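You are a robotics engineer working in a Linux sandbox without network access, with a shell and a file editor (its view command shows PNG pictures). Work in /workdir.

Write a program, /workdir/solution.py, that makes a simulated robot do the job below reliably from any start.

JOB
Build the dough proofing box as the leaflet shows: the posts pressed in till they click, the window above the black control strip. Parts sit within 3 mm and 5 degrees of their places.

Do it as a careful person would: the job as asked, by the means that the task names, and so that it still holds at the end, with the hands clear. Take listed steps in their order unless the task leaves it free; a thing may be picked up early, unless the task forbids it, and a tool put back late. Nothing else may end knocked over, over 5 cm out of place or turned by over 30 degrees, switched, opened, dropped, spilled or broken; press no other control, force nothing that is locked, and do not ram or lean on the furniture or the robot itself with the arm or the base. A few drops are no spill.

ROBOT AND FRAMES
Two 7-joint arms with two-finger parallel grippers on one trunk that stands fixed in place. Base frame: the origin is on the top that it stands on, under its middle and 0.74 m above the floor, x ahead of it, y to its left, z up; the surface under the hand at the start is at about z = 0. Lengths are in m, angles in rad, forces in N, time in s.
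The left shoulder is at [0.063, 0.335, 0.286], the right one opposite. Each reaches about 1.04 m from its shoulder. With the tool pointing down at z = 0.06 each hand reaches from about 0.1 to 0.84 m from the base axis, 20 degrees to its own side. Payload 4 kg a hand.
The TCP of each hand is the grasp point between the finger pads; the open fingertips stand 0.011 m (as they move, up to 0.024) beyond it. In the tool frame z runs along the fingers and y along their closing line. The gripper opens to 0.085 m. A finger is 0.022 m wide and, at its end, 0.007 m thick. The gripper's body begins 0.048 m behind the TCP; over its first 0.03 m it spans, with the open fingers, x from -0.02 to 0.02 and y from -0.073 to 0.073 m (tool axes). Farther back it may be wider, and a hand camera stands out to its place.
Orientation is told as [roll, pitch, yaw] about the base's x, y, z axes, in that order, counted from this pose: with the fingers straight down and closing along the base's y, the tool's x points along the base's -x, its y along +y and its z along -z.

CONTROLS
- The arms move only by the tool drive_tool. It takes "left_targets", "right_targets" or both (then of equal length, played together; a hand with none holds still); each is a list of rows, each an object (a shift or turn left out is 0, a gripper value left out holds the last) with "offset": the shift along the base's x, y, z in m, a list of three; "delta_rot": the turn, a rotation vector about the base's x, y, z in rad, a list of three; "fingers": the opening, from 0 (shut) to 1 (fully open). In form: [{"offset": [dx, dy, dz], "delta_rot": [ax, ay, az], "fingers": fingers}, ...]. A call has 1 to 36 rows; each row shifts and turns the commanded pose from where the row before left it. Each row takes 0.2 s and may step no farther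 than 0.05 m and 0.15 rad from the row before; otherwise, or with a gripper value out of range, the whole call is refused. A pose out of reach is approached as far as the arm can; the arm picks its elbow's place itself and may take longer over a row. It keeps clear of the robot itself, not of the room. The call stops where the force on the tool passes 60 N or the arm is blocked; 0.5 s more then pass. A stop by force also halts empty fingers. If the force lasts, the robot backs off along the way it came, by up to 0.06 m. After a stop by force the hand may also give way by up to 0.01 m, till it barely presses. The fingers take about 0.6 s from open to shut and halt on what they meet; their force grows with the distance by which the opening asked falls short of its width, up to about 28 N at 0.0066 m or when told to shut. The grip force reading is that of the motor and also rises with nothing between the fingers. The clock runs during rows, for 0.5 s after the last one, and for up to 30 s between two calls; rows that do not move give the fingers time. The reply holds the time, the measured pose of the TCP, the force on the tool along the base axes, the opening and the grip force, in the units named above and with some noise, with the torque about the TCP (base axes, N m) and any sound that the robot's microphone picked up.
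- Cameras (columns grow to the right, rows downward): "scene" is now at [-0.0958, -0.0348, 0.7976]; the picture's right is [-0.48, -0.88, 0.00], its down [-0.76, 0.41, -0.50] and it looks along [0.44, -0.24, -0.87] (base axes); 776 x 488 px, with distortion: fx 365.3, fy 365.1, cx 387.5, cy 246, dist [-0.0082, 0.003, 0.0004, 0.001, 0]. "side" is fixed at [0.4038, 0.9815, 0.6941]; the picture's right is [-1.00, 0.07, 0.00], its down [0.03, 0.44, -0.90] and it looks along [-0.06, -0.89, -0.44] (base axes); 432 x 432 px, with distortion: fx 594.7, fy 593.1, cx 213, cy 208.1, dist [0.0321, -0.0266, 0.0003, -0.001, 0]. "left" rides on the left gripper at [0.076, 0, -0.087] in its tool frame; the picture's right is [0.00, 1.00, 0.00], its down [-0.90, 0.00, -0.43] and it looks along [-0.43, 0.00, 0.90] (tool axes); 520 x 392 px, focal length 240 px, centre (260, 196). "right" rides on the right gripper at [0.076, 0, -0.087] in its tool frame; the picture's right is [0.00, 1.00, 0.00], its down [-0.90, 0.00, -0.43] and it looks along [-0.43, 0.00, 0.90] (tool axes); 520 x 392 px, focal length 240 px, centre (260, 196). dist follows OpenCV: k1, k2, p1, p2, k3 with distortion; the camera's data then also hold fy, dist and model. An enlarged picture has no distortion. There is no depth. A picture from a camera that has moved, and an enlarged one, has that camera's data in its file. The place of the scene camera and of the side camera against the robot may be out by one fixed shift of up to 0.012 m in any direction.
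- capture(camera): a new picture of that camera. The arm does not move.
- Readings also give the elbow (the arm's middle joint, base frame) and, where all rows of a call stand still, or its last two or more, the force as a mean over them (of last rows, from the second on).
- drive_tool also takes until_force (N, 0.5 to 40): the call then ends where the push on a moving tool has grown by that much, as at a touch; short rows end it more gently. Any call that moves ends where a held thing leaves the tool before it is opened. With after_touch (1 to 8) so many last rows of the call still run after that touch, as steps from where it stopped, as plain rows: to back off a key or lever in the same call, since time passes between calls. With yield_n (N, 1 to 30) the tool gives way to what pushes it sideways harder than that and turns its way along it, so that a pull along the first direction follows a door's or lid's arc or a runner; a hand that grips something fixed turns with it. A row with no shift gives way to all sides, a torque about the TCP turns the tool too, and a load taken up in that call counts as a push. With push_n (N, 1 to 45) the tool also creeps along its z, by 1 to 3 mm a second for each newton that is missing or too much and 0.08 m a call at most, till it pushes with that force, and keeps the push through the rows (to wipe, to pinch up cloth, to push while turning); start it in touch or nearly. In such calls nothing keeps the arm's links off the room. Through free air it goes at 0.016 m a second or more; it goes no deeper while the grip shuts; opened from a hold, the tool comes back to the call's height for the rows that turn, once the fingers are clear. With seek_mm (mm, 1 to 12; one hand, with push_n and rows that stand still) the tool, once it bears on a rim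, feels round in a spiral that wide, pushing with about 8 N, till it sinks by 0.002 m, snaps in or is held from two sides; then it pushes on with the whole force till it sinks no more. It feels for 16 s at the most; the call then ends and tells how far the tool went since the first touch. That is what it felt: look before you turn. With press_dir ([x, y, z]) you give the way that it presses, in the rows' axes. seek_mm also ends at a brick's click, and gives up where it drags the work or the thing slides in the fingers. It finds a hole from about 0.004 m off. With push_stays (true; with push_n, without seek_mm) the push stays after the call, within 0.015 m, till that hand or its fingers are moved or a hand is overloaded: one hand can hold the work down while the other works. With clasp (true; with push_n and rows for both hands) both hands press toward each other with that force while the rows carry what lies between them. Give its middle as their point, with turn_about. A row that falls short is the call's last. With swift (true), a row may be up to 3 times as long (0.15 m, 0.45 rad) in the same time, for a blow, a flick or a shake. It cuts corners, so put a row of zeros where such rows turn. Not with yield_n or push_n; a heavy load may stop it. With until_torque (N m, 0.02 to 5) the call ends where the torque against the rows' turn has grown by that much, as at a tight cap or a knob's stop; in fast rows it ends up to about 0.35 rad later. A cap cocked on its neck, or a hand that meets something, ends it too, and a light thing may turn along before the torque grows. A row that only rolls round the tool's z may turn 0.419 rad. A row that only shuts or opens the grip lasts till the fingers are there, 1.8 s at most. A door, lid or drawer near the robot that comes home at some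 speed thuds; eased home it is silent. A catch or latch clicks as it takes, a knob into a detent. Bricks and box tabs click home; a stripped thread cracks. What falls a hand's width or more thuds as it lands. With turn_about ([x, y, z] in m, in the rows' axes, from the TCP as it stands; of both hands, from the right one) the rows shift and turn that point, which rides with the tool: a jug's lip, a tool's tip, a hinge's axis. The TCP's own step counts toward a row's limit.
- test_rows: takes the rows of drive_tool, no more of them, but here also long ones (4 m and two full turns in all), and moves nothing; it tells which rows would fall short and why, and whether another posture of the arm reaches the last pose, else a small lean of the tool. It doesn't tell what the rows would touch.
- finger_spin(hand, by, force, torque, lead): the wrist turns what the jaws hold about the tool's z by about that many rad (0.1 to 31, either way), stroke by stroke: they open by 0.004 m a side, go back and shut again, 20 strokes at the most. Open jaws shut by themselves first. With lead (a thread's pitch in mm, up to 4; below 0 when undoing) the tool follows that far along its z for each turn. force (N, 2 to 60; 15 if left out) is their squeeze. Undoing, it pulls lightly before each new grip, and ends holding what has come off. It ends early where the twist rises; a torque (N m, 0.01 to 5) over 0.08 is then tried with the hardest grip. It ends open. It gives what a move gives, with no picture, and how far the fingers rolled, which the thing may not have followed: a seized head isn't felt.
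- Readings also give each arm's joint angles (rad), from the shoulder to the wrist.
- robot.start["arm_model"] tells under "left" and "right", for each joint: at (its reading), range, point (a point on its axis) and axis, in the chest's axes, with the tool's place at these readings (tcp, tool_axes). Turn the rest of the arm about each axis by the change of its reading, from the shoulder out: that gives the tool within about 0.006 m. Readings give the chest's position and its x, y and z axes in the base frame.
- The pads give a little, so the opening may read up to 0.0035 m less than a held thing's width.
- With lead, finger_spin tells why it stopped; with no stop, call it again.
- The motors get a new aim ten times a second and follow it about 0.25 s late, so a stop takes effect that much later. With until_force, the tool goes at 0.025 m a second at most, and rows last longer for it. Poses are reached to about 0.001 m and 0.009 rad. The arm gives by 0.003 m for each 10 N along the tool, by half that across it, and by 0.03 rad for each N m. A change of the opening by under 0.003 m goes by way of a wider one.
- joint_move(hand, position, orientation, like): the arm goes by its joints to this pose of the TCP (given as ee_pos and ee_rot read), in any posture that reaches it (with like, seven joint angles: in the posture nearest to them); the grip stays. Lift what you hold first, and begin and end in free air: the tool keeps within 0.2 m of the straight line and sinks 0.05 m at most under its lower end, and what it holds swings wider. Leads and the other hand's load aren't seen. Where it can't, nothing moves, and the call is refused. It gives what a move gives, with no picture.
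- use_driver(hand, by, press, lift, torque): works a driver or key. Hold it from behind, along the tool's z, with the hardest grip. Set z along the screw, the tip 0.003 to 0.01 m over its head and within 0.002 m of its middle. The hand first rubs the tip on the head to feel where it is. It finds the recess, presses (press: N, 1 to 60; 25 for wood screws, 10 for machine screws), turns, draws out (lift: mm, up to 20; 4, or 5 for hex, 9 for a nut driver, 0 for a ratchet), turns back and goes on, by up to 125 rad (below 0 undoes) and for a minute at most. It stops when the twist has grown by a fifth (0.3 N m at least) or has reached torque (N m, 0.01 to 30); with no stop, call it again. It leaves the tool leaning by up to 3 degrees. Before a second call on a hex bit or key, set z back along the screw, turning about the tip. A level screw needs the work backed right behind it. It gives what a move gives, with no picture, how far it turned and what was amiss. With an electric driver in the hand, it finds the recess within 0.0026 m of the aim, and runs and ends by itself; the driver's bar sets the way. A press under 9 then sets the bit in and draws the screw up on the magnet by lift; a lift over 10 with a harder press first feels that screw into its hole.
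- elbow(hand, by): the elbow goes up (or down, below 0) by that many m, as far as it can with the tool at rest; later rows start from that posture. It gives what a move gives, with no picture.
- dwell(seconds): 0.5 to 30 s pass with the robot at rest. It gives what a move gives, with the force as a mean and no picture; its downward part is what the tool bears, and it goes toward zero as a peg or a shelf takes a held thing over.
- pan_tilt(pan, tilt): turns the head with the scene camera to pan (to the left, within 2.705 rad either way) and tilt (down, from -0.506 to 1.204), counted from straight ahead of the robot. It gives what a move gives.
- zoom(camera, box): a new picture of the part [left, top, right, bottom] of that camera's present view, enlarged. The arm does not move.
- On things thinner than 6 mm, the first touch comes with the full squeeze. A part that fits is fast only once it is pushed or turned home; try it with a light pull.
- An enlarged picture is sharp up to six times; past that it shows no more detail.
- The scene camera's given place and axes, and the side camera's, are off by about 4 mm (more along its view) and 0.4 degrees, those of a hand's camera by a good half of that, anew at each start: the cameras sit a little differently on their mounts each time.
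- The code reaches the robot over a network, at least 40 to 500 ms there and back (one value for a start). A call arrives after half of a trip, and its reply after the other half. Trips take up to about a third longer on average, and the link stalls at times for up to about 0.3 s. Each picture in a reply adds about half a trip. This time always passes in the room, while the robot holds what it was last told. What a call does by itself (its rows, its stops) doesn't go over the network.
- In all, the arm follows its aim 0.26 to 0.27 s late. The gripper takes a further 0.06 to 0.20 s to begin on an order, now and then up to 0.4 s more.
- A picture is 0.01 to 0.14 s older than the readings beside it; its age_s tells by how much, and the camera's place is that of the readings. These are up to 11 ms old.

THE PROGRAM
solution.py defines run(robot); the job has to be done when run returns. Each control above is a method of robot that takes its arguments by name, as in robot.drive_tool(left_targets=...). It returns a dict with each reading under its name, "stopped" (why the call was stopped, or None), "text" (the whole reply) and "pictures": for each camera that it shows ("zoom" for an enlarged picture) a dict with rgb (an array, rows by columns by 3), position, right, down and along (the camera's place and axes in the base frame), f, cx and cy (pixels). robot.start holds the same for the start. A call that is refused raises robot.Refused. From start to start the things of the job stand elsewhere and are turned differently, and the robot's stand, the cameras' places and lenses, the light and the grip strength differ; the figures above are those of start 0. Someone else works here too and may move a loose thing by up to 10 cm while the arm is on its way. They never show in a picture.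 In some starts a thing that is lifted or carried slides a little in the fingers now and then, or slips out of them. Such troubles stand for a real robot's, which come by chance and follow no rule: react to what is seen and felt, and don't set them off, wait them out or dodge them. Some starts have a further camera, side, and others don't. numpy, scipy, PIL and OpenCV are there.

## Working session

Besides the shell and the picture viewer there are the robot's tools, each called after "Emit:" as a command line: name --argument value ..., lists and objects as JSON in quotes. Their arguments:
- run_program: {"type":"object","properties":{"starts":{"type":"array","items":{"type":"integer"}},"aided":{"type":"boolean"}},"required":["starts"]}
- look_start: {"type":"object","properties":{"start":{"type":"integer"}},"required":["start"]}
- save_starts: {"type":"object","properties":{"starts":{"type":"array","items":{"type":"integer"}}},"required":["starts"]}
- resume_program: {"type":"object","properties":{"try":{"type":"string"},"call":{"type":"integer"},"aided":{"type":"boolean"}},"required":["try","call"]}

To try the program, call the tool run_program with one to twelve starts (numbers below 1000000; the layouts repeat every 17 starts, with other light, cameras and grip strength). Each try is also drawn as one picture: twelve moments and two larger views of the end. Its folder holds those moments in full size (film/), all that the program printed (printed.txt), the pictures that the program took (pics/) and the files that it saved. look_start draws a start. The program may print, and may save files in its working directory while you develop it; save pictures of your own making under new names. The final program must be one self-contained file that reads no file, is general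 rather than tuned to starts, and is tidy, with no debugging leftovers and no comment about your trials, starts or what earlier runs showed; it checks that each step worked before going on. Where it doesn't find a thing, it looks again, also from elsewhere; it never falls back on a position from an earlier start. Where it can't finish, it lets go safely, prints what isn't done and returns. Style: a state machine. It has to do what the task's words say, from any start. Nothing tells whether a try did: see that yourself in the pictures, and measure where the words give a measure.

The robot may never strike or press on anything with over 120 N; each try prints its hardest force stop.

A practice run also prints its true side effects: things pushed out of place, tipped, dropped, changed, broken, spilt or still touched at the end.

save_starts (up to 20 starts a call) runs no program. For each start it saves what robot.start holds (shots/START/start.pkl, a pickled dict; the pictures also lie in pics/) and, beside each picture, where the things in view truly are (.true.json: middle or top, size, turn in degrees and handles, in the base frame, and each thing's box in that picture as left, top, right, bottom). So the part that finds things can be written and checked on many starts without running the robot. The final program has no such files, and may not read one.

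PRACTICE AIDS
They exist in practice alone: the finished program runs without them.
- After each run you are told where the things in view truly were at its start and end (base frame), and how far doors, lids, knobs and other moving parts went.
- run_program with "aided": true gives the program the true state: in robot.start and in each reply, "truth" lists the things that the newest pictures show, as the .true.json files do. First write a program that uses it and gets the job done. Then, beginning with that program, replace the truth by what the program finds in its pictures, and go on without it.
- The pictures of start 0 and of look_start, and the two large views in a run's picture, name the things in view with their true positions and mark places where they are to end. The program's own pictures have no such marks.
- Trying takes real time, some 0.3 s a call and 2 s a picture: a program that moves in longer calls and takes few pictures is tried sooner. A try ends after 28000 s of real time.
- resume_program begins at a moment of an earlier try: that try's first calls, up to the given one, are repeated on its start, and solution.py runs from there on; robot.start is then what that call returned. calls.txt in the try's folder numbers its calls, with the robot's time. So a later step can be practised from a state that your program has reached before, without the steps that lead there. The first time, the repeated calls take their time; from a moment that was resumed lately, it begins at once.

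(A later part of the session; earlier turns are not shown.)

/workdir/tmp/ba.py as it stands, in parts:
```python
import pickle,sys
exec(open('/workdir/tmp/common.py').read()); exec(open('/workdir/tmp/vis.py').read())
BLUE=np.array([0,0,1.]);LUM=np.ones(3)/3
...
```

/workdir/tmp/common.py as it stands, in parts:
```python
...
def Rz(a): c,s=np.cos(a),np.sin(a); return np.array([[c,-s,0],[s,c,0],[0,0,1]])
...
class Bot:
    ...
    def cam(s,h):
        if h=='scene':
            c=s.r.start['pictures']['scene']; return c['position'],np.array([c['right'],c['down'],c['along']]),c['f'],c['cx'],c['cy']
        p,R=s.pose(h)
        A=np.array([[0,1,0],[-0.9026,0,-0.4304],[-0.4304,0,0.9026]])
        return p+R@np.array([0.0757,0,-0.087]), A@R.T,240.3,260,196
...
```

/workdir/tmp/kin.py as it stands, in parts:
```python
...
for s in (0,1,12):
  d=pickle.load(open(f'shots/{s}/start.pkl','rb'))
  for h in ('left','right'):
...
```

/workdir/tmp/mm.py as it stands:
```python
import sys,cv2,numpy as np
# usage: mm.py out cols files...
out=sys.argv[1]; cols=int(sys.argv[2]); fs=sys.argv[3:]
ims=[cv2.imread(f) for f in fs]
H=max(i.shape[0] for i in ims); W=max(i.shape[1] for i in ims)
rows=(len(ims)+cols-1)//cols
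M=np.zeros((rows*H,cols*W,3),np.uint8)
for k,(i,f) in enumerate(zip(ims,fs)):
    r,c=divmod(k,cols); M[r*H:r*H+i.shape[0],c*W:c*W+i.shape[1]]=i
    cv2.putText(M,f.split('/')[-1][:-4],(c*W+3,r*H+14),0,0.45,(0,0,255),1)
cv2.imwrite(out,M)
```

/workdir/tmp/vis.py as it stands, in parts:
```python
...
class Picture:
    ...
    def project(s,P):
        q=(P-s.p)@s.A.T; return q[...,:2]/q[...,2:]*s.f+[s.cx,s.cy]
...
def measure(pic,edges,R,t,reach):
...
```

```bash
cd /workdir; D=$(ls -d runs/* | tail -1); grep -v "^[lr] \[" $D/printed.txt | grep -v '^$' | cut -c1-200 | sed 's/\[(.left_mean.*//'
```

```text
calib [ 0.5423  2.0352  4.2089 -1.6154 -1.0488 -0.4032] [ 0.3589 -0.0162] -117.74477470356183 0.052718711567247833
calib [ 0.0512  1.0518  1.4848 -0.174  -1.4295 -0.66  ] [ 0.3574 -0.0164] -117.61313684181916 0.06796141227256854
   truth [('water pan', [0.37, -0.513, 0.008], -78.0, 0, [0.0, 0.016])]
   truth [('water pan', [0.37, -0.513, 0.008], -78.0, 0, [0.0, 0.016])]
r grip 0 0.0559 41.1 [0.6, -0.2, 0.5] [0.37, -0.5136, 0.0269] 41.4 None 
   truth [('water pan', [0.37, -0.512, 0.037], -78.0, 0, [0.029, 0.046])]
   truth [('water pan', [0.37, -0.514, 0.13], -78.0, 0, [0.122, 0.139])]
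   truth [('water pan', [0.463, -0.301, 0.017], 5.0, 10, [0.0, 0.034])]
   sank to 0.0312 , tilt: [-0.049, 1.004]
stopped in row 2 (right hand): the force on the tool changed by as much as was asked; the commanded pose now lies on the row's line, as far along as the tool got
r grip 0.8823529411764705 0.0752 0.1 [-0.6, -0.4, -0.3] [0.357, -0.0172, 0.0578] 58.0 None 
   truth [('water pan', [0.467, -0.297, 0.016], 11.0, 10, [0.0, 0.033])]
   truth [('slatted rack', [0.617, -0.327, 0.015], -155.0, 0, [0.0, 0.03])]
   truth [('slatted rack', [0.616, -0.326, 0.015], -155.0, 0, [0.0, 0.03])]
r grip 0 0.0432 40.9 [0.2, 0.2, 0.4] [0.6162, -0.3259, 0.0396] 71.0 None 
   truth [('slatted rack', [0.616, -0.327, 0.047], -155.0, 0, [0.032, 0.062])]
   truth [('slatted rack', [0.617, -0.326, 0.126], -155.0, 0, [0.111, 0.141])]
   truth [('slatted rack', [0.358, -0.015, 0.07], -118.0, 2, [0.053, 0.088])]
   sank to 0.042 , tilt: [-0.049, 1.004]
stopped in row 2 (right hand): the force on the tool changed by as much as was asked; the commanded pose now lies on the row's line, as far along as the tool got
r grip 0.6588235294117647 0.0563 0.2 [-0.3, -0.4, -0.1] [0.3578, -0.0154, 0.0817] 82.9 None 
   truth [('slatted rack', [0.357, -0.017, 0.05], -118.0, 1, [0.034, 0.066])]
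   truth [('corner post', [0.454, 0.392, 0.078], -94.0, 31, [0.015, 0.141])]
   truth [('corner post', [0.454, 0.392, 0.078], -94.0, 31, [0.015, 0.141])]
l grip 0 0.0364 40.6 [-12.0, 0.5, 9.3] [0.4831, 0.3907, 0.1429] 98.8 None 
   truth [('corner post', [0.488, 0.39, 0.076], -94.0, 4, [0.008, 0.144])]
   truth [('corner post', [0.492, 0.389, 0.076], -94.0, 0, [0.008, 0.143])]
   truth [('corner post', [0.468, 0.226, 0.076], -94.0, 11, [0.008, 0.144])]
   truth [('corner post', [0.468, 0.226, 0.076], -94.0, 11, [0.008, 0.144])]
   sank to 0.0007999999999999952 , tilt: [-0.049, 1.004]
stopped in row 2 (left hand): the held thing left the tool; the commanded pose is now the measured one
   sank to -0.030700000000000005 , tilt: [-0.049, 1.004]
l grip 0.5294117647058822 0.0457 0.1 [0.0, -0.7, 0.5] [0.374, -0.1332, 0.1125] 114.3 None 
   truth [('corner post', [0.468, 0.226, 0.076], -94.0, 11, [0.008, 0.144])]
   truth [('corner post', [0.488, 0.335, 0.076], -94.0, 0, [0.008, 0.143])]
   truth [('corner post', [0.488, 0.335, 0.076], -94.0, 0, [0.008, 0.143])]
l grip 0 0.0201 40.7 [-0.1, 0.1, 0.9] [0.4885, 0.3346, 0.1325] 128.1 None 
   truth [('corner post', [0.489, 0.335, 0.106], -94.0, 0, [0.038, 0.173])]
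   truth [('corner post', [0.487, 0.337, 0.232], -94.0, 0, [0.165, 0.3])]
   truth [('corner post', [0.464, 0.035, 0.107], 152.0, 0, [0.039, 0.175])]
   truth [('corner post', [0.464, 0.035, 0.107], 152.0, 0, [0.039, 0.174])]
   sank to 0.005899999999999989 , tilt: [-0.049, 1.004]
heard: snap
stopped in row 2 (left hand): the force on the tool changed by as much as was asked; the commanded pose now lies on the row's line, as far along as the tool got
   sank to 0.006000000000000005 , tilt: [-0.049, 1.004]
stopped in row 6 (left hand): the force on the tool changed by as much as was asked; the commanded pose now lies on the row's line, as far along as the tool got
l grip 0.5294117647058822 0.0451 0.1 [-0.3, -0.7, 0.3] [0.4631, 0.0345, 0.1383] 143.7 None 
   truth [('corner post', [0.463, 0.036, 0.082], 152.0, 0, [0.014, 0.149])]
   truth [('corner post', [0.472, 0.281, 0.076], -94.0, 11, [0.008, 0.144])]
   truth [('corner post', [0.472, 0.281, 0.076], -94.0, 11, [0.008, 0.144])]
l grip 0 0.0 31.0 [0.4, -0.1, 8.8] [0.4841, 0.28, 0.1673] 155.5 None 
   truth [('corner post', [0.486, 0.28, 0.076], -94.0, 1, [0.008, 0.143])]
   truth [('corner post', [0.484, 0.28, 0.076], -94.0, 0, [0.008, 0.143])]
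   truth [('corner post', [0.463, 0.036, 0.082], 152.0, 0, [0.014, 0.149])]
   truth [('corner post', [0.463, 0.036, 0.082], 152.0, 0, [0.014, 0.149])]
   sank to -0.005700000000000011 , tilt: [-0.049, 1.004]
   sank to -0.0358 , tilt: [-0.049, 1.004]
l grip 0.5294117647058822 0.0448 0.1 [0.0, -0.8, 0.1] [0.2513, -0.068, 0.1317] 170.2 None 
   truth [('corner post', [0.463, 0.036, 0.082], 152.0, 0, [0.014, 0.149])]
   truth [('corner post', [0.468, 0.226, 0.076], -94.0, 11, [0.008, 0.144])]
   truth [('corner post', [0.468, 0.226, 0.076], -94.0, 11, [0.008, 0.144])]
l grip 0 0.0002 31.5 [1.2, 0.3, 6.6] [0.4804, 0.2248, 0.1677] 179.4 None 
   truth [('corner post', [0.481, 0.225, 0.076], -94.0, 1, [0.008, 0.143])]
   truth [('corner post', [0.48, 0.225, 0.076], -94.0, 0, [0.008, 0.143])]
   truth [('corner post', [0.463, 0.036, 0.082], 152.0, 0, [0.014, 0.149])]
   truth [('corner post', [0.463, 0.036, 0.082], 152.0, 0, [0.014, 0.149])]
   sank to -0.004999999999999977 , tilt: [-0.049, 1.004]
   sank to -0.035499999999999976 , tilt: [-0.049, 1.004]
l grip 0.5294117647058822 0.0457 0.0 [0.1, -0.1, 0.4] [0.3389, 0.0995, 0.1329] 193.6 None 
   truth [('corner post', [0.463, 0.036, 0.082], 152.0, 0, [0.014, 0.149])]
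   truth [('long back panel', [0.405, 0.284, 0.065], -92.0, 4, [0.008, 0.122])]
   truth [('long back panel', [0.405, 0.284, 0.065], -92.0, 4, [0.008, 0.122])]
l grip 0 0.0038 36.7 [-2.1, 1.3, 0.5] [0.4136, 0.2846, 0.1139] 206.1 None 
   truth [('long back panel', [0.414, 0.285, 0.095], -90.0, 0, [0.038, 0.153])]
   truth [('long back panel', [0.412, 0.284, 0.24], -90.0, 0, [0.183, 0.298])]
   truth [('long back panel', [0.42, -0.049, 0.219], -118.0, 0, [0.162, 0.276])]
   sank to 0.05829999999999999 , tilt: [-0.049, 1.004]
stopped in row 6 (left hand): the force on the tool changed by as much as was asked; the commanded pose now lies on the row's line, as far along as the tool got
l grip 0.3529411764705882 0.0299 0.2 [-0.5, 0.0, -0.2] [0.4193, -0.0492, 0.1733] 221.1 None 
   truth [('long back panel', [0.416, -0.056, 0.11], -117.0, 14, [0.033, 0.186])]
   truth [('short side panel', [0.331, 0.285, 0.065], -90.0, 4, [0.008, 0.122])]
   truth [('short side panel', [0.331, 0.285, 0.065], -90.0, 4, [0.008, 0.122])]
l grip 0 0.0039 37.4 [-1.6, 0.3, 0.9] [0.3299, 0.286, 0.1149] 233.2 None 
   truth [('short side panel', [0.33, 0.285, 0.066], -90.0, 1, [0.009, 0.123])]
   truth [('short side panel', [0.327, 0.284, 0.212], -90.0, 1, [0.154, 0.269])]
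   truth [('short side panel', [0.313, -0.102, 0.192], -28.0, 1, [0.135, 0.249])]
   sank to 0.08379999999999999 , tilt: [-0.049, 1.004]
stopped in row 5 (left hand): the force on the tool changed by as much as was asked; the commanded pose now lies on the row's line, as far along as the tool got
l grip 0.3529411764705882 0.0297 0.2 [0.2, -0.6, -0.2] [0.3132, -0.1012, 0.1987] 248.0 None 
   truth [('short side panel', [0.278, -0.171, 0.047], -28.0, 102, [0.033, 0.062])]
   truth [('short side panel', [0.374, 0.285, 0.065], -90.0, 4, [0.008, 0.122])]
   truth [('short side panel', [0.374, 0.285, 0.065], -90.0, 4, [0.008, 0.122])]
l grip 0 0.0039 36.9 [1.0, -0.6, 0.0] [0.3702, 0.2845, 0.1145] 260.6 None 
   truth [('short side panel', [0.372, 0.285, 0.095], -90.0, 0, [0.038, 0.152])]
   truth [('short side panel', [0.372, 0.285, 0.24], -90.0, 0, [0.183, 0.297])]
   truth [('short side panel', [0.402, 0.068, 0.217], -28.0, 0, [0.16, 0.274])]
   sank to 0.029499999999999985 , tilt: [-0.049, 1.004]
stopped in row 7 (left hand): the force on the tool changed by as much as was asked; the commanded pose now lies on the row's line, as far along as the tool got
l grip 0.3529411764705882 0.0299 0.0 [-0.6, -0.8, -0.5] [0.4035, 0.0669, 0.1441] 276.9 None 
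   truth [('short side panel', [0.402, 0.068, 0.091], -28.0, 0, [0.034, 0.149])]
   truth [('clear window panel', [0.289, 0.285, 0.065], -90.0, 3, [0.008, 0.122])]
   truth [('clear window panel', [0.289, 0.285, 0.065], -90.0, 3, [0.008, 0.122])]
l grip 0 0.0038 36.8 [0.2, -0.5, 0.1] [0.2867, 0.2854, 0.1137] 289.1 None 
   truth [('clear window panel', [0.287, 0.288, 0.078], -90.0, 0, [0.021, 0.136])]
   truth [('clear window panel', [0.286, 0.288, 0.225], -90.0, 0, [0.168, 0.282])]
   truth [('clear window panel', [0.297, 0.019, 0.202], -118.0, 0, [0.145, 0.26])]
   sank to 0.0759 , tilt: [-0.049, 1.004]
stopped in row 5 (left hand): the force on the tool changed by as much as was asked; the commanded pose now lies on the row's line, as far along as the tool got
l grip 0.3529411764705882 0.0299 0.1 [1.0, 0.2, 0.5] [0.2957, 0.0159, 0.1896] 303.3 None 
   truth [('clear window panel', [0.297, 0.021, 0.095], -118.0, 3, [0.034, 0.157])]
   truth [('proofer lid', [0.192, -0.487, 0.019], 60.0, 0, [0.0, 0.038])]
   truth [('proofer lid', [0.181, -0.5, 0.019], 57.0, 0, [0.0, 0.038])]
r grip 0 0.0 31.5 [2.2, 6.4, 13.5] [0.3411, -0.3133, 0.0739] 320.1 None 
   truth [('proofer lid', [0.156, -0.519, 0.019], 50.0, 0, [0.0, 0.038])]
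   truth [('proofer lid', [0.156, -0.519, 0.019], 50.0, 0, [0.0, 0.038])]
   truth [('proofer lid', [0.156, -0.519, 0.019], 50.0, 0, [0.0, 0.038])]
   sank to 0.12490000000000001 , tilt: [-0.049, 1.004]
stops so far: 3, the hardest at 64 N
r grip 0.7058823529411764 0.0603 0.0 [0.8, 0.3, 0.9] [0.3579, -0.017, 0.1989] 332.4 None 
   truth [('proofer lid', [0.156, -0.519, 0.019], 50.0, 0, [0.0, 0.038])]
620.6115052700043
```

```bash
cd /workdir; D=runs/006_start5; sed 's/\[(.left_mean.*//; s/\[(.stopped in.*//' $D/printed.txt | grep -v '^$' | cut -c1-260 | sed -n '13,32p;52,66p'
```

```text
   truth [('water pan', [0.37, -0.513, 0.008], -78.0, 0, [0.0, 0.016])]
r [ 0.37  -0.513  0.061] e [-0.1 -0.1  0.9] [-2. -0. -0.] F [-0.2, -0.3, -0.9] op 0.0753 0.1 q [-0.21  0.56  0.44  2.14 -0.45  0.54 -0.37] t 36.7  
r [ 0.3701 -0.5129  0.0601] e [ 0.1 -0.4  0.9] [-5. -2. -0.] F [-1.3, -0.1, 0.0] op 0.0753 0.0 q [-0.21  0.56  0.44  2.14 -0.46  0.53 -0.37] t 37.5  
r [ 0.3701 -0.5129  0.0251] e [-0.2 -0.7  1.5] [-4. -2. -0.] F [-0.4, -0.8, -0.2] op 0.0753 0.1 q [-0.28  0.64  0.36  2.16 -0.53  0.43 -0.3 ] t 39.5  
   truth [('water pan', [0.37, -0.513, 0.008], -78.0, 0, [0.0, 0.016])]
r grip 0 0.0559 41.1 [0.6, -0.2, 0.5] [0.37, -0.5136, 0.0269] 41.4 None 
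r [ 0.3701 -0.5129  0.0551] e [0.2 0.4 1.1] [-5.  2. -2.] F [-0.6, 0.4, -0.8] op 0.0559 40.8 q [-0.22  0.57  0.44  2.14 -0.46  0.52 -0.37] t 42.8  
   truth [('water pan', [0.37, -0.512, 0.037], -78.0, 0, [0.029, 0.046])]
r [ 0.37  -0.513  0.15 ] e [-0.1 -1.1 -0.6] [-4.  1. -2.] F [0.0, -0.6, 0.1] op 0.0559 40.9 q [-0.09  0.37  0.58  2.04 -0.28  0.81 -0.53] t 44.2  
   truth [('water pan', [0.37, -0.514, 0.13], -78.0, 0, [0.122, 0.139])]
r [ 0.3574 -0.0164  0.15  ] e [  85.5 -173.1    1.6] [  -3.    3. -839.] F [0.3, -0.9, 0.0] op 0.0 32.6 q [ 0.42  0.42  0.09  1.87 -0.05  0.85 -0.05] t 47.7 stopped in row 14 (right hand): the held thing left the tool; the commanded pose is now the measured on
r [ 0.3574 -0.0164  0.0719] e [ 1.9 -0.  -0.7] [ 1. -2. -3.] F [0.5, -0.5, -0.1] op 0.0 32.8 q [ 0.85  0.61  0.06  1.87 -0.06  0.66 -0.5 ] t 50.3  
r [ 0.3556 -0.0164  0.0726] e [0.1 0.2 0. ] [-2.  5. -1.] F [-0.3, 0.8, -0.4] op 0.0 33.1 q [ 0.69  0.62 -0.18  1.87  0.16  0.67  0.13] t 53.1  
r [ 0.3573 -0.0166  0.0719] e [0.6 0.2 0. ] [ 3. -1.  0.] F [0.0, -0.3, -0.4] op 0.0 31.8 q [ 0.69  0.62 -0.18  1.88  0.17  0.65  0.13] t 53.9  
r [ 0.3568 -0.0166  0.0719] e [ 0.5 -0.5  0.2] [-1.  3.  2.] F [0.3, -0.2, 0.2] op 0.0 32.0 q [ 0.69  0.62 -0.18  1.87  0.16  0.67  0.13] t 54.7  
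   truth [('water pan', [0.463, -0.301, 0.017], 5.0, 10, [0.0, 0.034])]
r [ 0.3568 -0.0166  0.0509] e [-0.1 -0.6  7.2] [-1.  3.  2.] F [-0.4, -0.4, -0.1] op 0.0 31.1 q [ 0.69  0.65 -0.17  1.88  0.17  0.63  0.12] t 56.4 stopped in row 2 (right hand): the force on the tool changed by as much as was asked; the commanded pose now lies
   sank to 0.0312 , tilt: [-0.049, 1.004]
stopped in row 2 (right hand): the force on the tool changed by as much as was asked; the commanded pose now lies on the row's line, as far along as the tool got
r grip 0.8823529411764705 0.0752 0.1 [-0.6, -0.4, -0.3] [0.357, -0.0172, 0.0578] 58.0 None 
r [ 0.3565 -0.0151  0.0956] e [ 1.2 -0.9 -0.3] [2. 4. 0.] F [-0.1, -0.4, -0.1] op 0.0432 40.5 q [ 0.68  0.58 -0.18  1.85  0.15  0.73  0.14] t 79.2  
r [ 0.3562 -0.0155  0.0949] e [ 1.2 -0.  -0.5] [ 3. -5. -5.] F [-0.4, -1.0, -1.0] op 0.0432 40.3 q [ 0.69  0.57 -0.18  1.86  0.15  0.71  0.13] t 80.0  
   truth [('slatted rack', [0.358, -0.015, 0.07], -118.0, 2, [0.053, 0.088])]
r [ 0.3562 -0.0155  0.0639] e [ 2.4 -0.4 17.7] [  5. -12. -10.] F [0.4, -0.6, 0.7] op 0.0432 40.7 q [ 0.7   0.6  -0.17  1.88  0.16  0.67  0.12] t 81.7 stopped in row 2 (right hand): the force on the tool changed by as much as was asked; the commanded pose now 
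   sank to 0.042 , tilt: [-0.049, 1.004]
stopped in row 2 (right hand): the force on the tool changed by as much as was asked; the commanded pose now lies on the row's line, as far along as the tool got
r grip 0.6588235294117647 0.0563 0.2 [-0.3, -0.4, -0.1] [0.3578, -0.0154, 0.0817] 82.9 None 
r [ 0.3574 -0.0164  0.2   ] e [-1.6 -0.7  0.3] [-6.  6.  7.] F [-0.3, 0.2, 0.1] op 0.0559 0.1 q [ 0.66  0.41 -0.22  1.72  0.11  1.02  0.17] t 84.1  
   truth [('slatted rack', [0.357, -0.017, 0.05], -118.0, 1, [0.034, 0.066])]
r [ 0.35 -0.42  0.34] e [-1.2  1.4  1. ] [7. 3. 7.] F [0.2, 0.2, -0.1] op 0.0563 0.1 q [-0.06 -0.02  0.24  1.77  0.    1.4   0.31] t 88.0  
l [0.491 0.389 0.29 ] e [ 1.4  0.2 -0.1] [ 2. -0.  4.] F [-0.6, -0.5, 0.2] op 0.0453 0.1 q [ 0.21  0.34  0.48  1.53 -0.16  1.31 -1.21] t 91.0  
l [0.491 0.389 0.223] e [ 0.8 -0.1  1.4] [0. 5. 2.] F [-1.1, -0.4, 0.0] op 0.0453 0.1 q [ 0.19  0.4   0.47  1.67 -0.19  1.12 -1.18] t 92.0  
   truth [('corner post', [0.454, 0.392, 0.078], -94.0, 31, [0.015, 0.141])]
l [0.491 0.389 0.168] e [1.7 0.1 0.2] [ 0.  7. -0.] F [0.3, 0.3, -0.3] op 0.0453 0.0 q [ 0.17  0.47  0.44  1.76 -0.24  0.96 -1.14] t 93.1  
l [0.4893 0.3889 0.1678] e [1.3 0.1 0.6] [ 0.  4. -1.] F [0.7, 1.0, -0.1] op 0.0453 0.0 q [ 0.17  0.46  0.44  1.78 -0.24  0.95 -1.13] t 93.9  
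```

View /workdir/runs/006_start5/film.png

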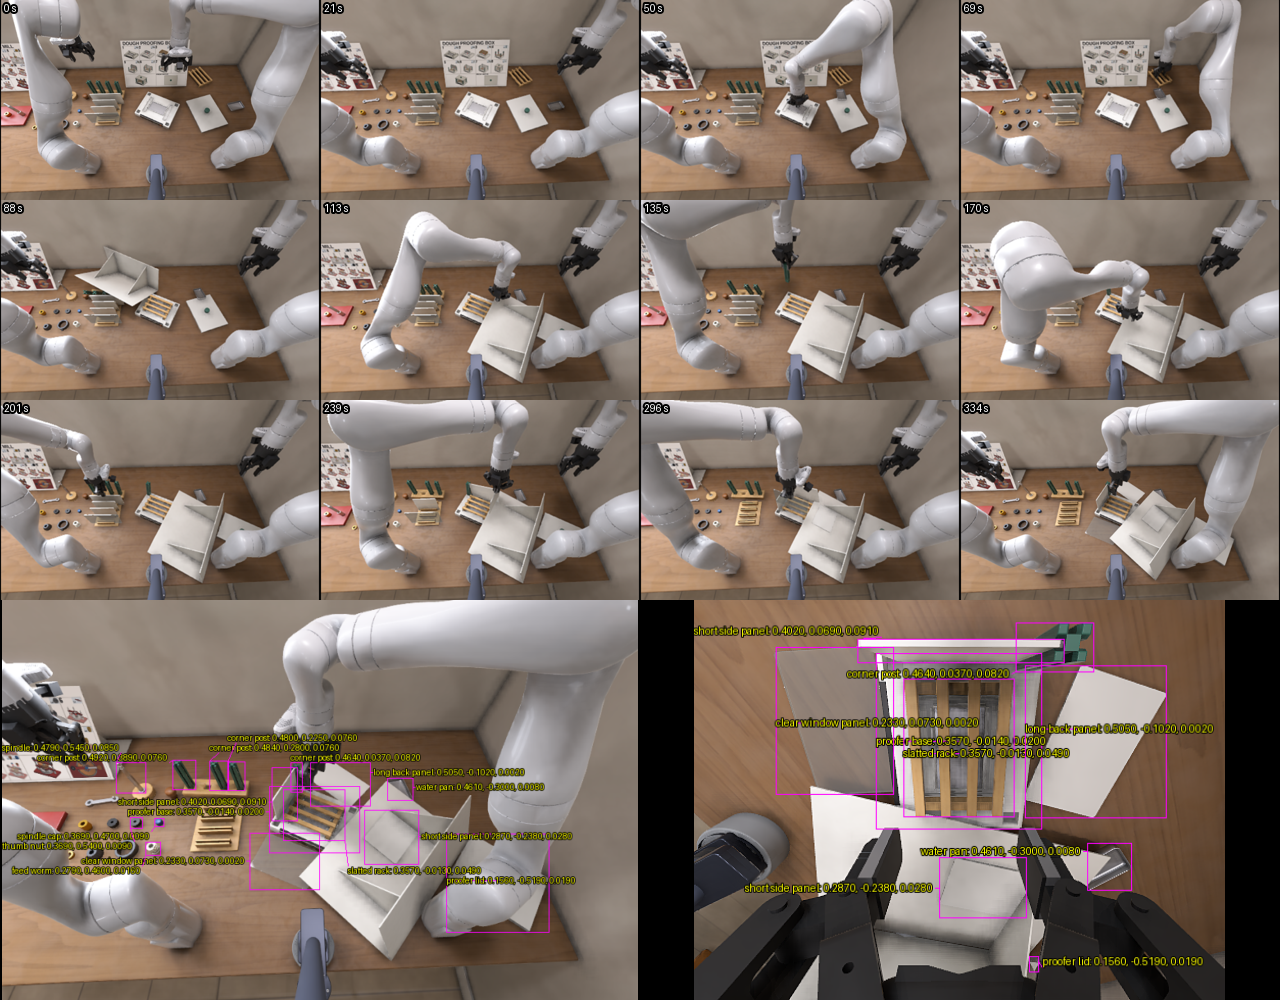

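```bash
cd /workdir; cat > tmp/pk.py <<'E'
import sys,cv2,numpy as np,pickle
out=sys.argv[1]; cols=int(sys.argv[2]); D=sys.argv[3]; fs=sys.argv[4:]
ims=[pickle.load(open(f'{D}/{f}.pkl','rb'))[0]['rgb'][:,:,::-1] for f in fs]
H=max(i.shape[0] for i in ims); W=max(i.shape[1] for i in ims)
rows=(len(ims)+cols-1)//cols
M=np.zeros((rows*H,cols*W,3),np.uint8)
for k,(i,f) in enumerate(zip(ims,fs)):
    r,c=divmod(k,cols); M[r*H:r*H+i.shape[0],c*W:c*W+i.shape[1]]=i
    cv2.putText(M,f,(c*W+3,r*H+14),0,0.45,(0,0,255),1)
cv2.imwrite(out,M)
E
D=runs/006_start5; python3 tmp/pk.py tmp/a.png 3 $D panwa0_pre panwa0_held racksl0_hover postco1_look postco1_hover postco1_hoverz panelsh1_held panelsh1_hover panelcl0_hover;  python3 tmp/pk.py tmp/b.png 2 $D panwa0_scene racksl0_scene postco1_scene panelcl0_scene
```

```text
(no output)
```

View /workdir/tmp/a.png

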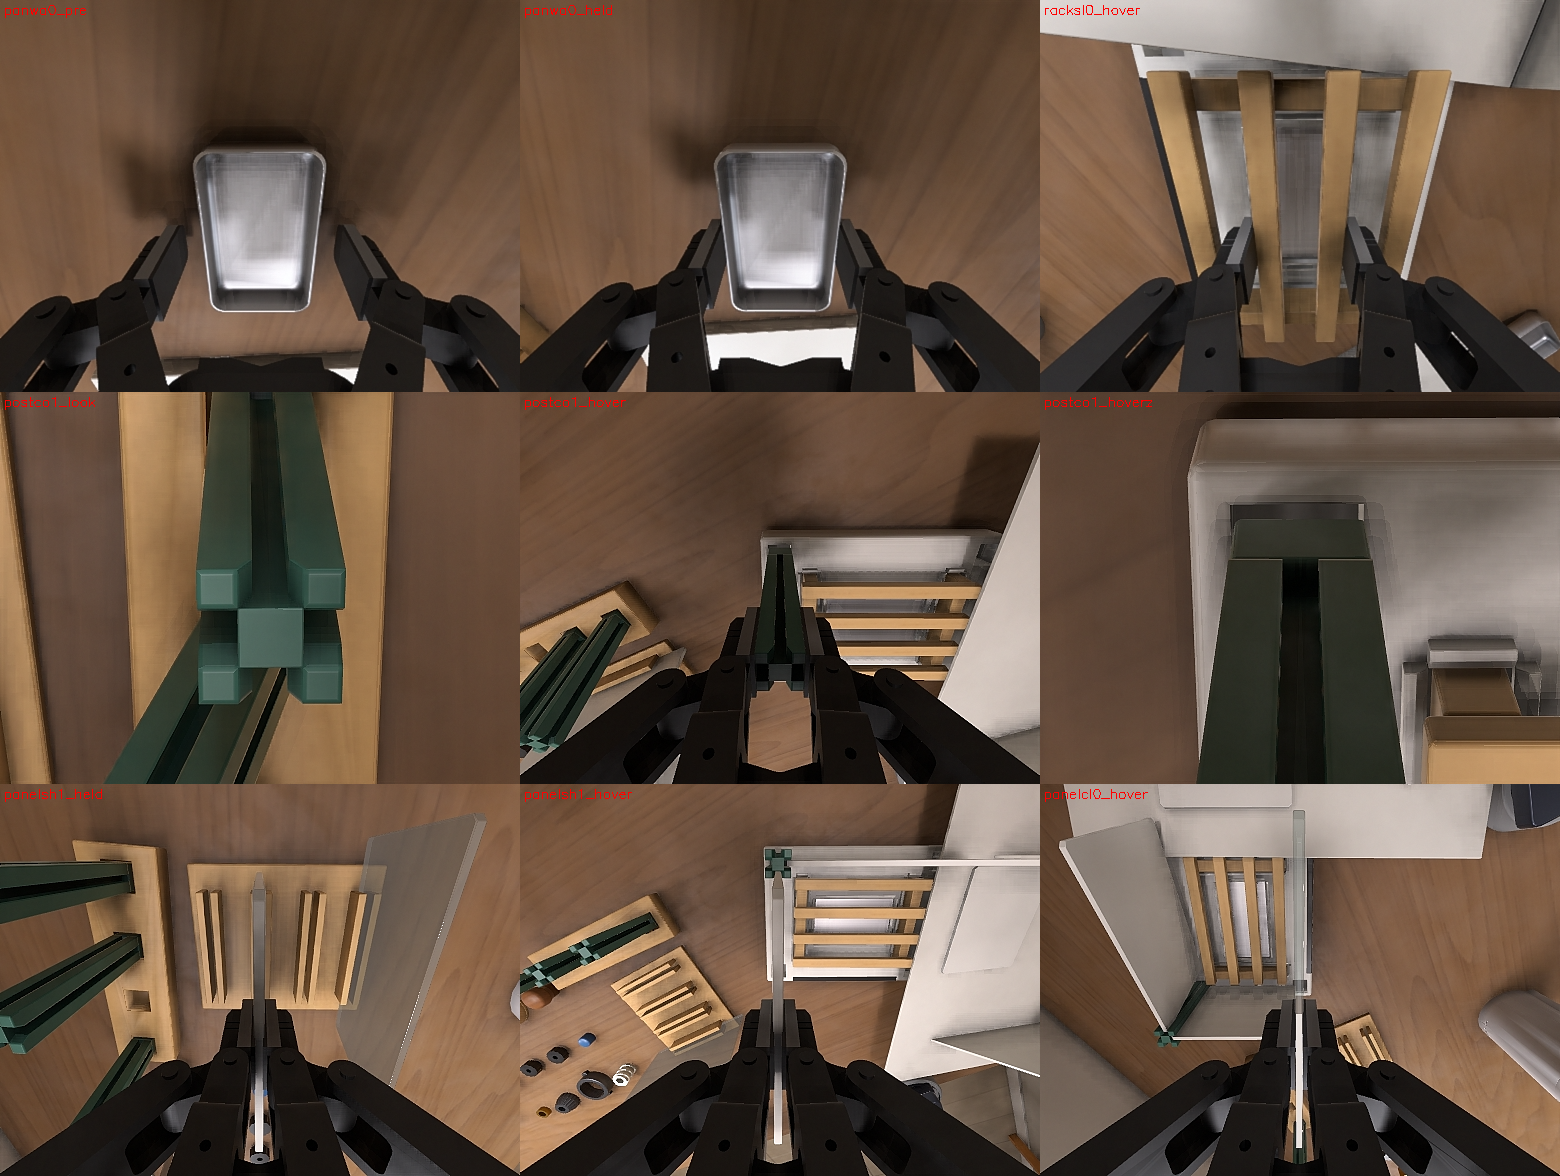

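View /workdir/tmp/b.png

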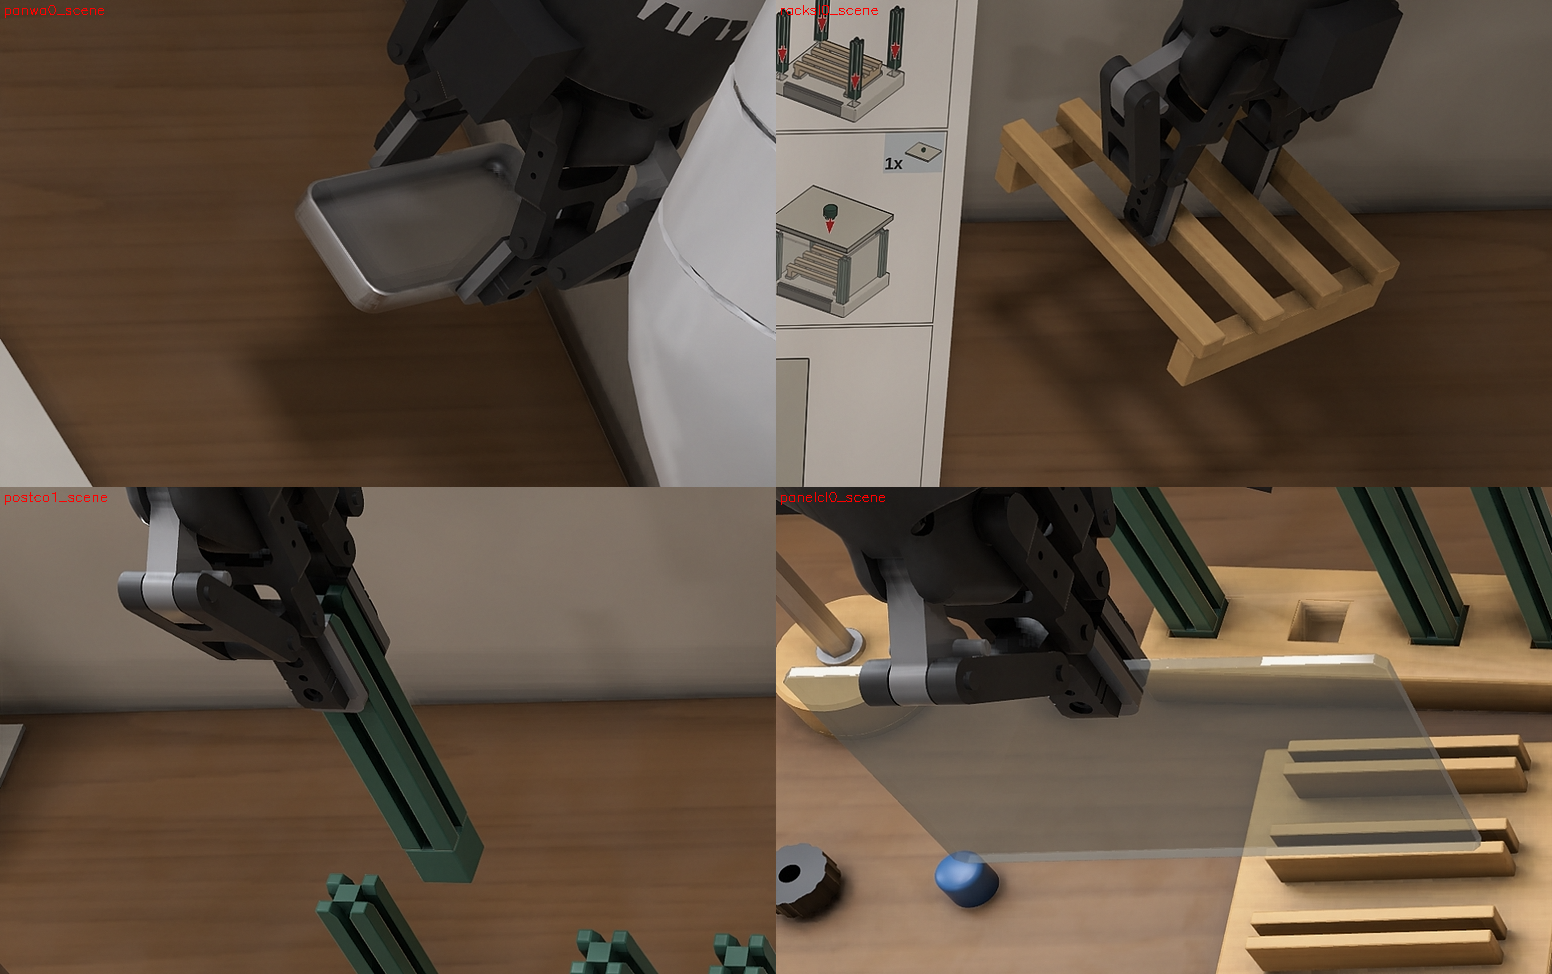

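```bash
cd /workdir; cat > tmp/top.py <<'E'
import pickle,numpy as np,cv2,json
exec(open('/workdir/tmp/common.py').read())
ims=[]
for s in (2,14,6,1,9,12):
    d=pickle.load(open(f'shots/{s}/start.pkl','rb')); c=d['pictures']['scene']; res=0.0025
    ys=np.arange(0.65,-1.25,-res); xs=np.arange(0.85,-0.2,-res); Y,X=np.meshgrid(ys,xs)
    q=(np.stack([X,Y,0*X],-1)-c['position'])@np.array([c['right'],c['down'],c['along']]).T
    u=c['cx']+c['f']*q[...,0]/q[...,2]-.5; v=c['cy']+c['f']*q[...,1]/q[...,2]-.5
    im=cv2.remap(c['rgb'][:,:,::-1].copy(),u.astype('f4'),v.astype('f4'),cv2.INTER_LINEAR)
    for y in np.arange(-1.2,0.61,0.1):
        for x in np.arange(-0.1,0.81,0.1): cv2.circle(im,(int(round((0.65-y)/res)),int(round((0.85-x)/res))),1,(0,0,255),-1)
        cv2.putText(im,'%.1f'%y,(int((0.65-y)/res)-10,10),0,0.3,(0,255,255),1)
    for x in np.arange(-0.1,0.81,0.1): cv2.putText(im,'%.1f'%x,(0,int((0.85-x)/res)+3),0,0.3,(0,255,255),1)
    ims.append(im)
cv2.imwrite('tmp/a.png',np.vstack([np.hstack(ims[i:i+2]) for i in(0,2,4)]))
# leaflet corners from a zoom
c=json.load(open('runs/002_start0/pics/002_zoom.json')); print(c)
E
python3 tmp/top.py;  python3 tmp/mm.py tmp/b.png 3 shots/2/pics/000_side.png shots/12/pics/000_side.png  shots/13/pics/000_side.png
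```

```text
{'position': [-0.0958, -0.0347, 0.7976], 'right': [-0.4759, -0.8795, 0.0], 'down': [-0.7634, 0.4131, -0.4966], 'along': [0.4368, -0.2363, -0.868], 'f': 1040.6, 'cx': 567.3, 'cy': 575.7, 'age_s': 0.044}
```

View /workdir/tmp/a.png

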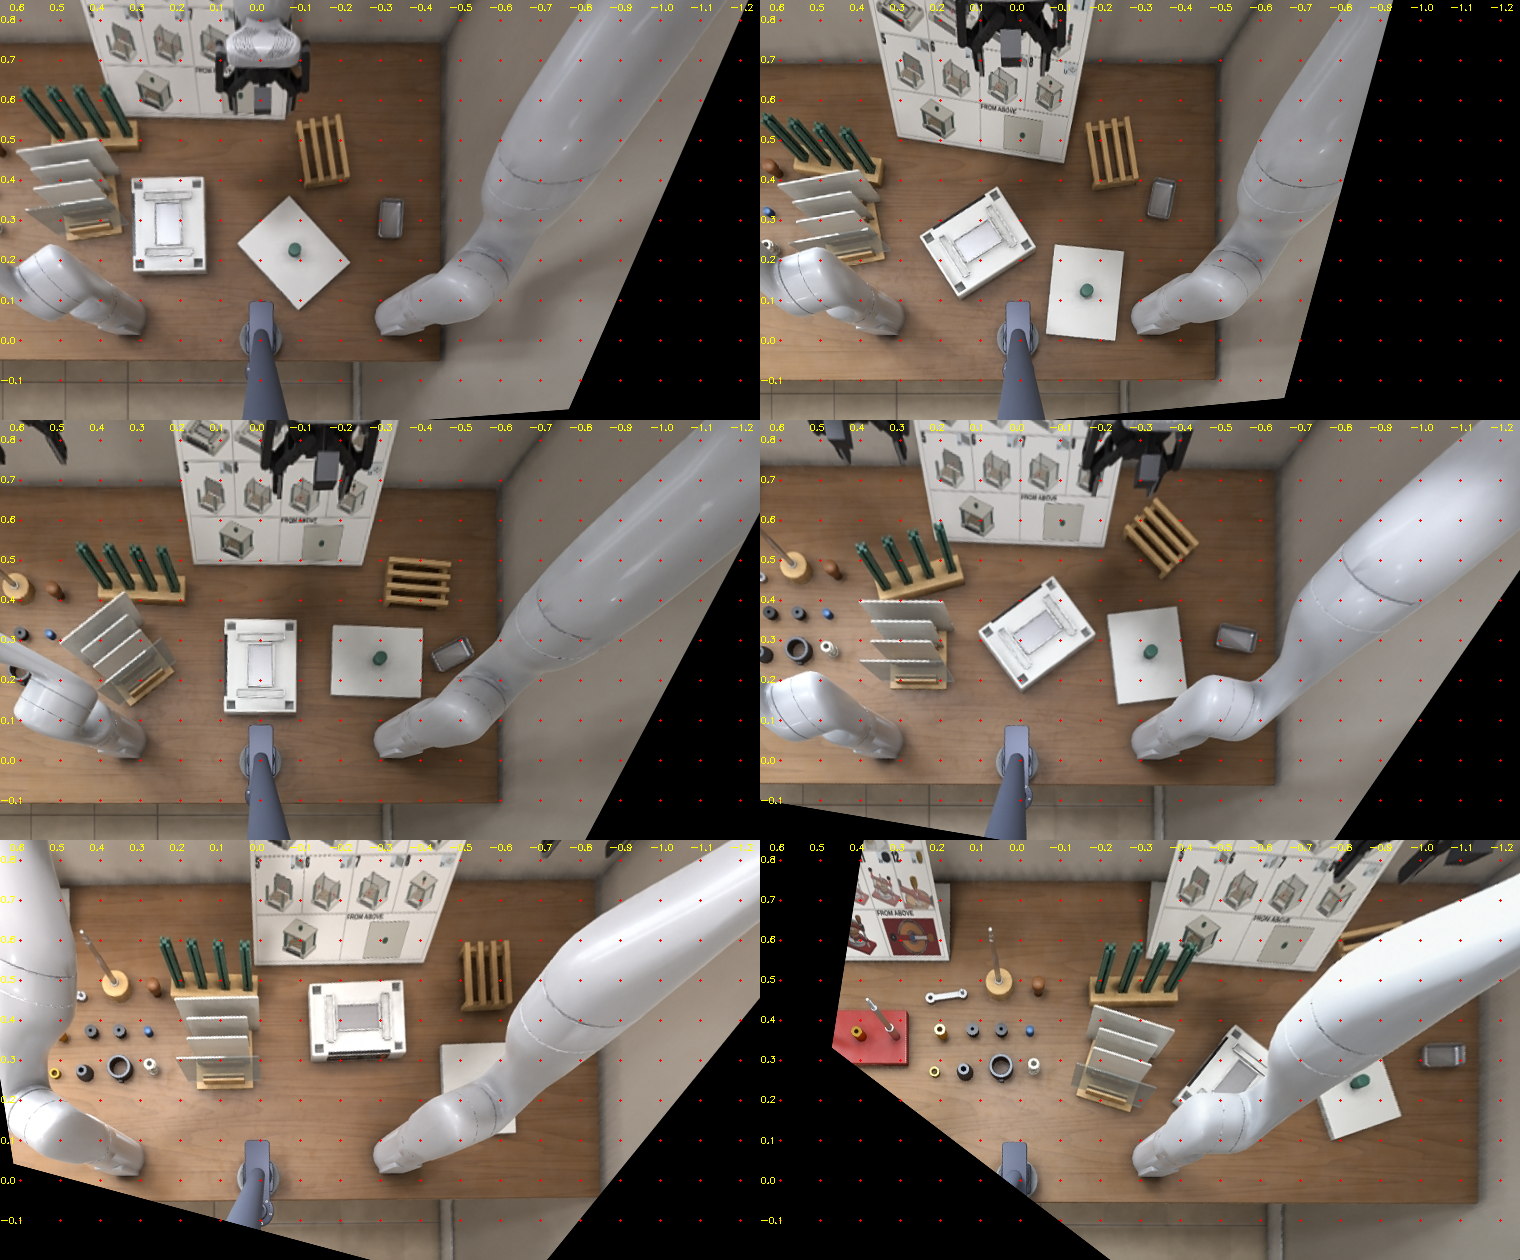

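View /workdir/tmp/b.png

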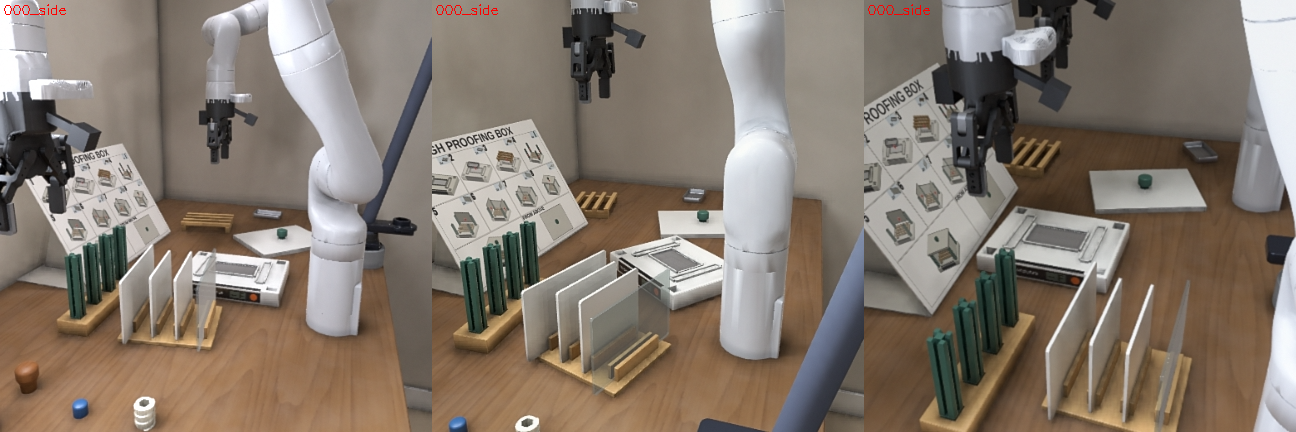

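```bash
cd /workdir; cat > tmp/dim.py <<'E'
import pickle,json
exec(open('/workdir/tmp/common.py').read()); exec(open('/workdir/tmp/vis.py').read())
def ray(c,uv):
    A=np.array([c['right'],c['down'],c['along']]); return np.array(c['position']),A.T@np.array([(uv[0]-c['cx'])/c['f'],(uv[1]-c['cy'])/c['f'],1])
def at(c,uv,z):
    p,d=ray(c,uv); return p+d*(z-p[2])/d[2]
P='runs/002_start0/pics/'
J=lambda n:json.load(open(P+n+'_zoom.json'))
a=at(J('003'),(44,153),0.263); b=at(J('004'),(1356-776,0),0.263); c=at(J('006'),(1437-776,884-487),0.003)
R=Rz(np.radians(-95))
for p in (a,b,c): print(R.T@(p-[0.607,-0.252,0]))
# lid top rectangle at several heights
for f in ('lid0','lid1'):
    c,T,_,_=pickle.load(open(f'runs/005_start5/{f}.pkl','rb')); pic=Picture(c,np.array([.3,.6,1.6,1.1,.3,-2.1])*1e-3)
    x=np.array([.335,-.316,np.radians(16),.01])
    def E(z):
        out=[]
        for o,h,l in(([1,0,0],.1115,.0865),([-1,0,0],.1115,.0865),([0,1,0],.0865,.1115),([0,-1,0],.0865,.1115)):
            o=np.array(o,float); t=np.array([-o[1],o[0],0]); cc=o*h+[0,0,z]; out.append((cc-t*(l-.005),cc+t*(l-.005),o,0,np.array([0,0,1.])))
        return out
    for reach in(.005,.002):
        ms=measure(pic,E(x[3]),Rz(x[2]),np.r_[x[:2],0],reach)
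        def res(x):
            e=E(x[3]); P=np.array([e[k][0]+(e[k][1]-e[k][0])*u for k,u,*_ in ms])@Rz(x[2]).T+np.r_[x[:2],0]
            return ((pic.project(P)-[a[2] for a in ms])*[a[3] for a in ms]).sum(1)
        x=least_squares(res,x,loss='soft_l1',f_scale=.3,x_scale=1e-3).x
    print(x,np.degrees(x[2]),np.abs(res(x)).mean())
c=pickle.load(open(f'runs/005_start5/knob.pkl','rb'))[0]
print('knob d',np.linalg.norm(at(c,(702-520,200),0.036)-at(c,(865-520,200),0.036)))
c=pickle.load(open(f'runs/006_start5/postco1_look.pkl','rb'))[0]
w=lambda a,b,z:np.linalg.norm(at(c,a,z)-at(c,b,z))
print('post',w((197,200),(345,200),.1425),'core',w((239,245),(303,245),.143))
E
python3 tmp/dim.py
python3 - <<'E'
import cv2,pickle,numpy as np
a=pickle.load(open('/workdir/runs/005_start5/slid.pkl','rb'))[0]['rgb'][:,:,::-1]
b=cv2.imread('/workdir/shots/13/pics/000_side.png')[130:252,200:394]; b=cv2.resize(b,(776,487),interpolation=cv2.INTER_CUBIC)
c=pickle.load(open('/workdir/runs/006_start5/panelsh1_scene.pkl','rb'))[0]['rgb'][:,:,::-1]
d=pickle.load(open('/workdir/runs/006_start5/panelsh1_held.pkl','rb'))[0]['rgb'][70:192,163:357,::-1]; d=cv2.resize(d,(776,487),interpolation=cv2.INTER_CUBIC)
cv2.imwrite('/workdir/tmp/a.png',np.vstack([np.hstack([a[:487,:776],b]),np.hstack([c[:487,:776],d])]))
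E
```

```text
[-0.2046  0.0563  0.263 ]
[0.209  0.0365 0.263 ]
[ 0.2172 -0.0931  0.003 ]
[ 0.3343 -0.3167  0.274   0.0109] 15.69928351209385 0.08698400369157686
[ 0.3341 -0.3167  0.2746  0.0107] 15.732040239022744 0.07567998993124286
knob d 0.02964733921361792
post 0.020355010910150375 core 0.008918786244982126
```

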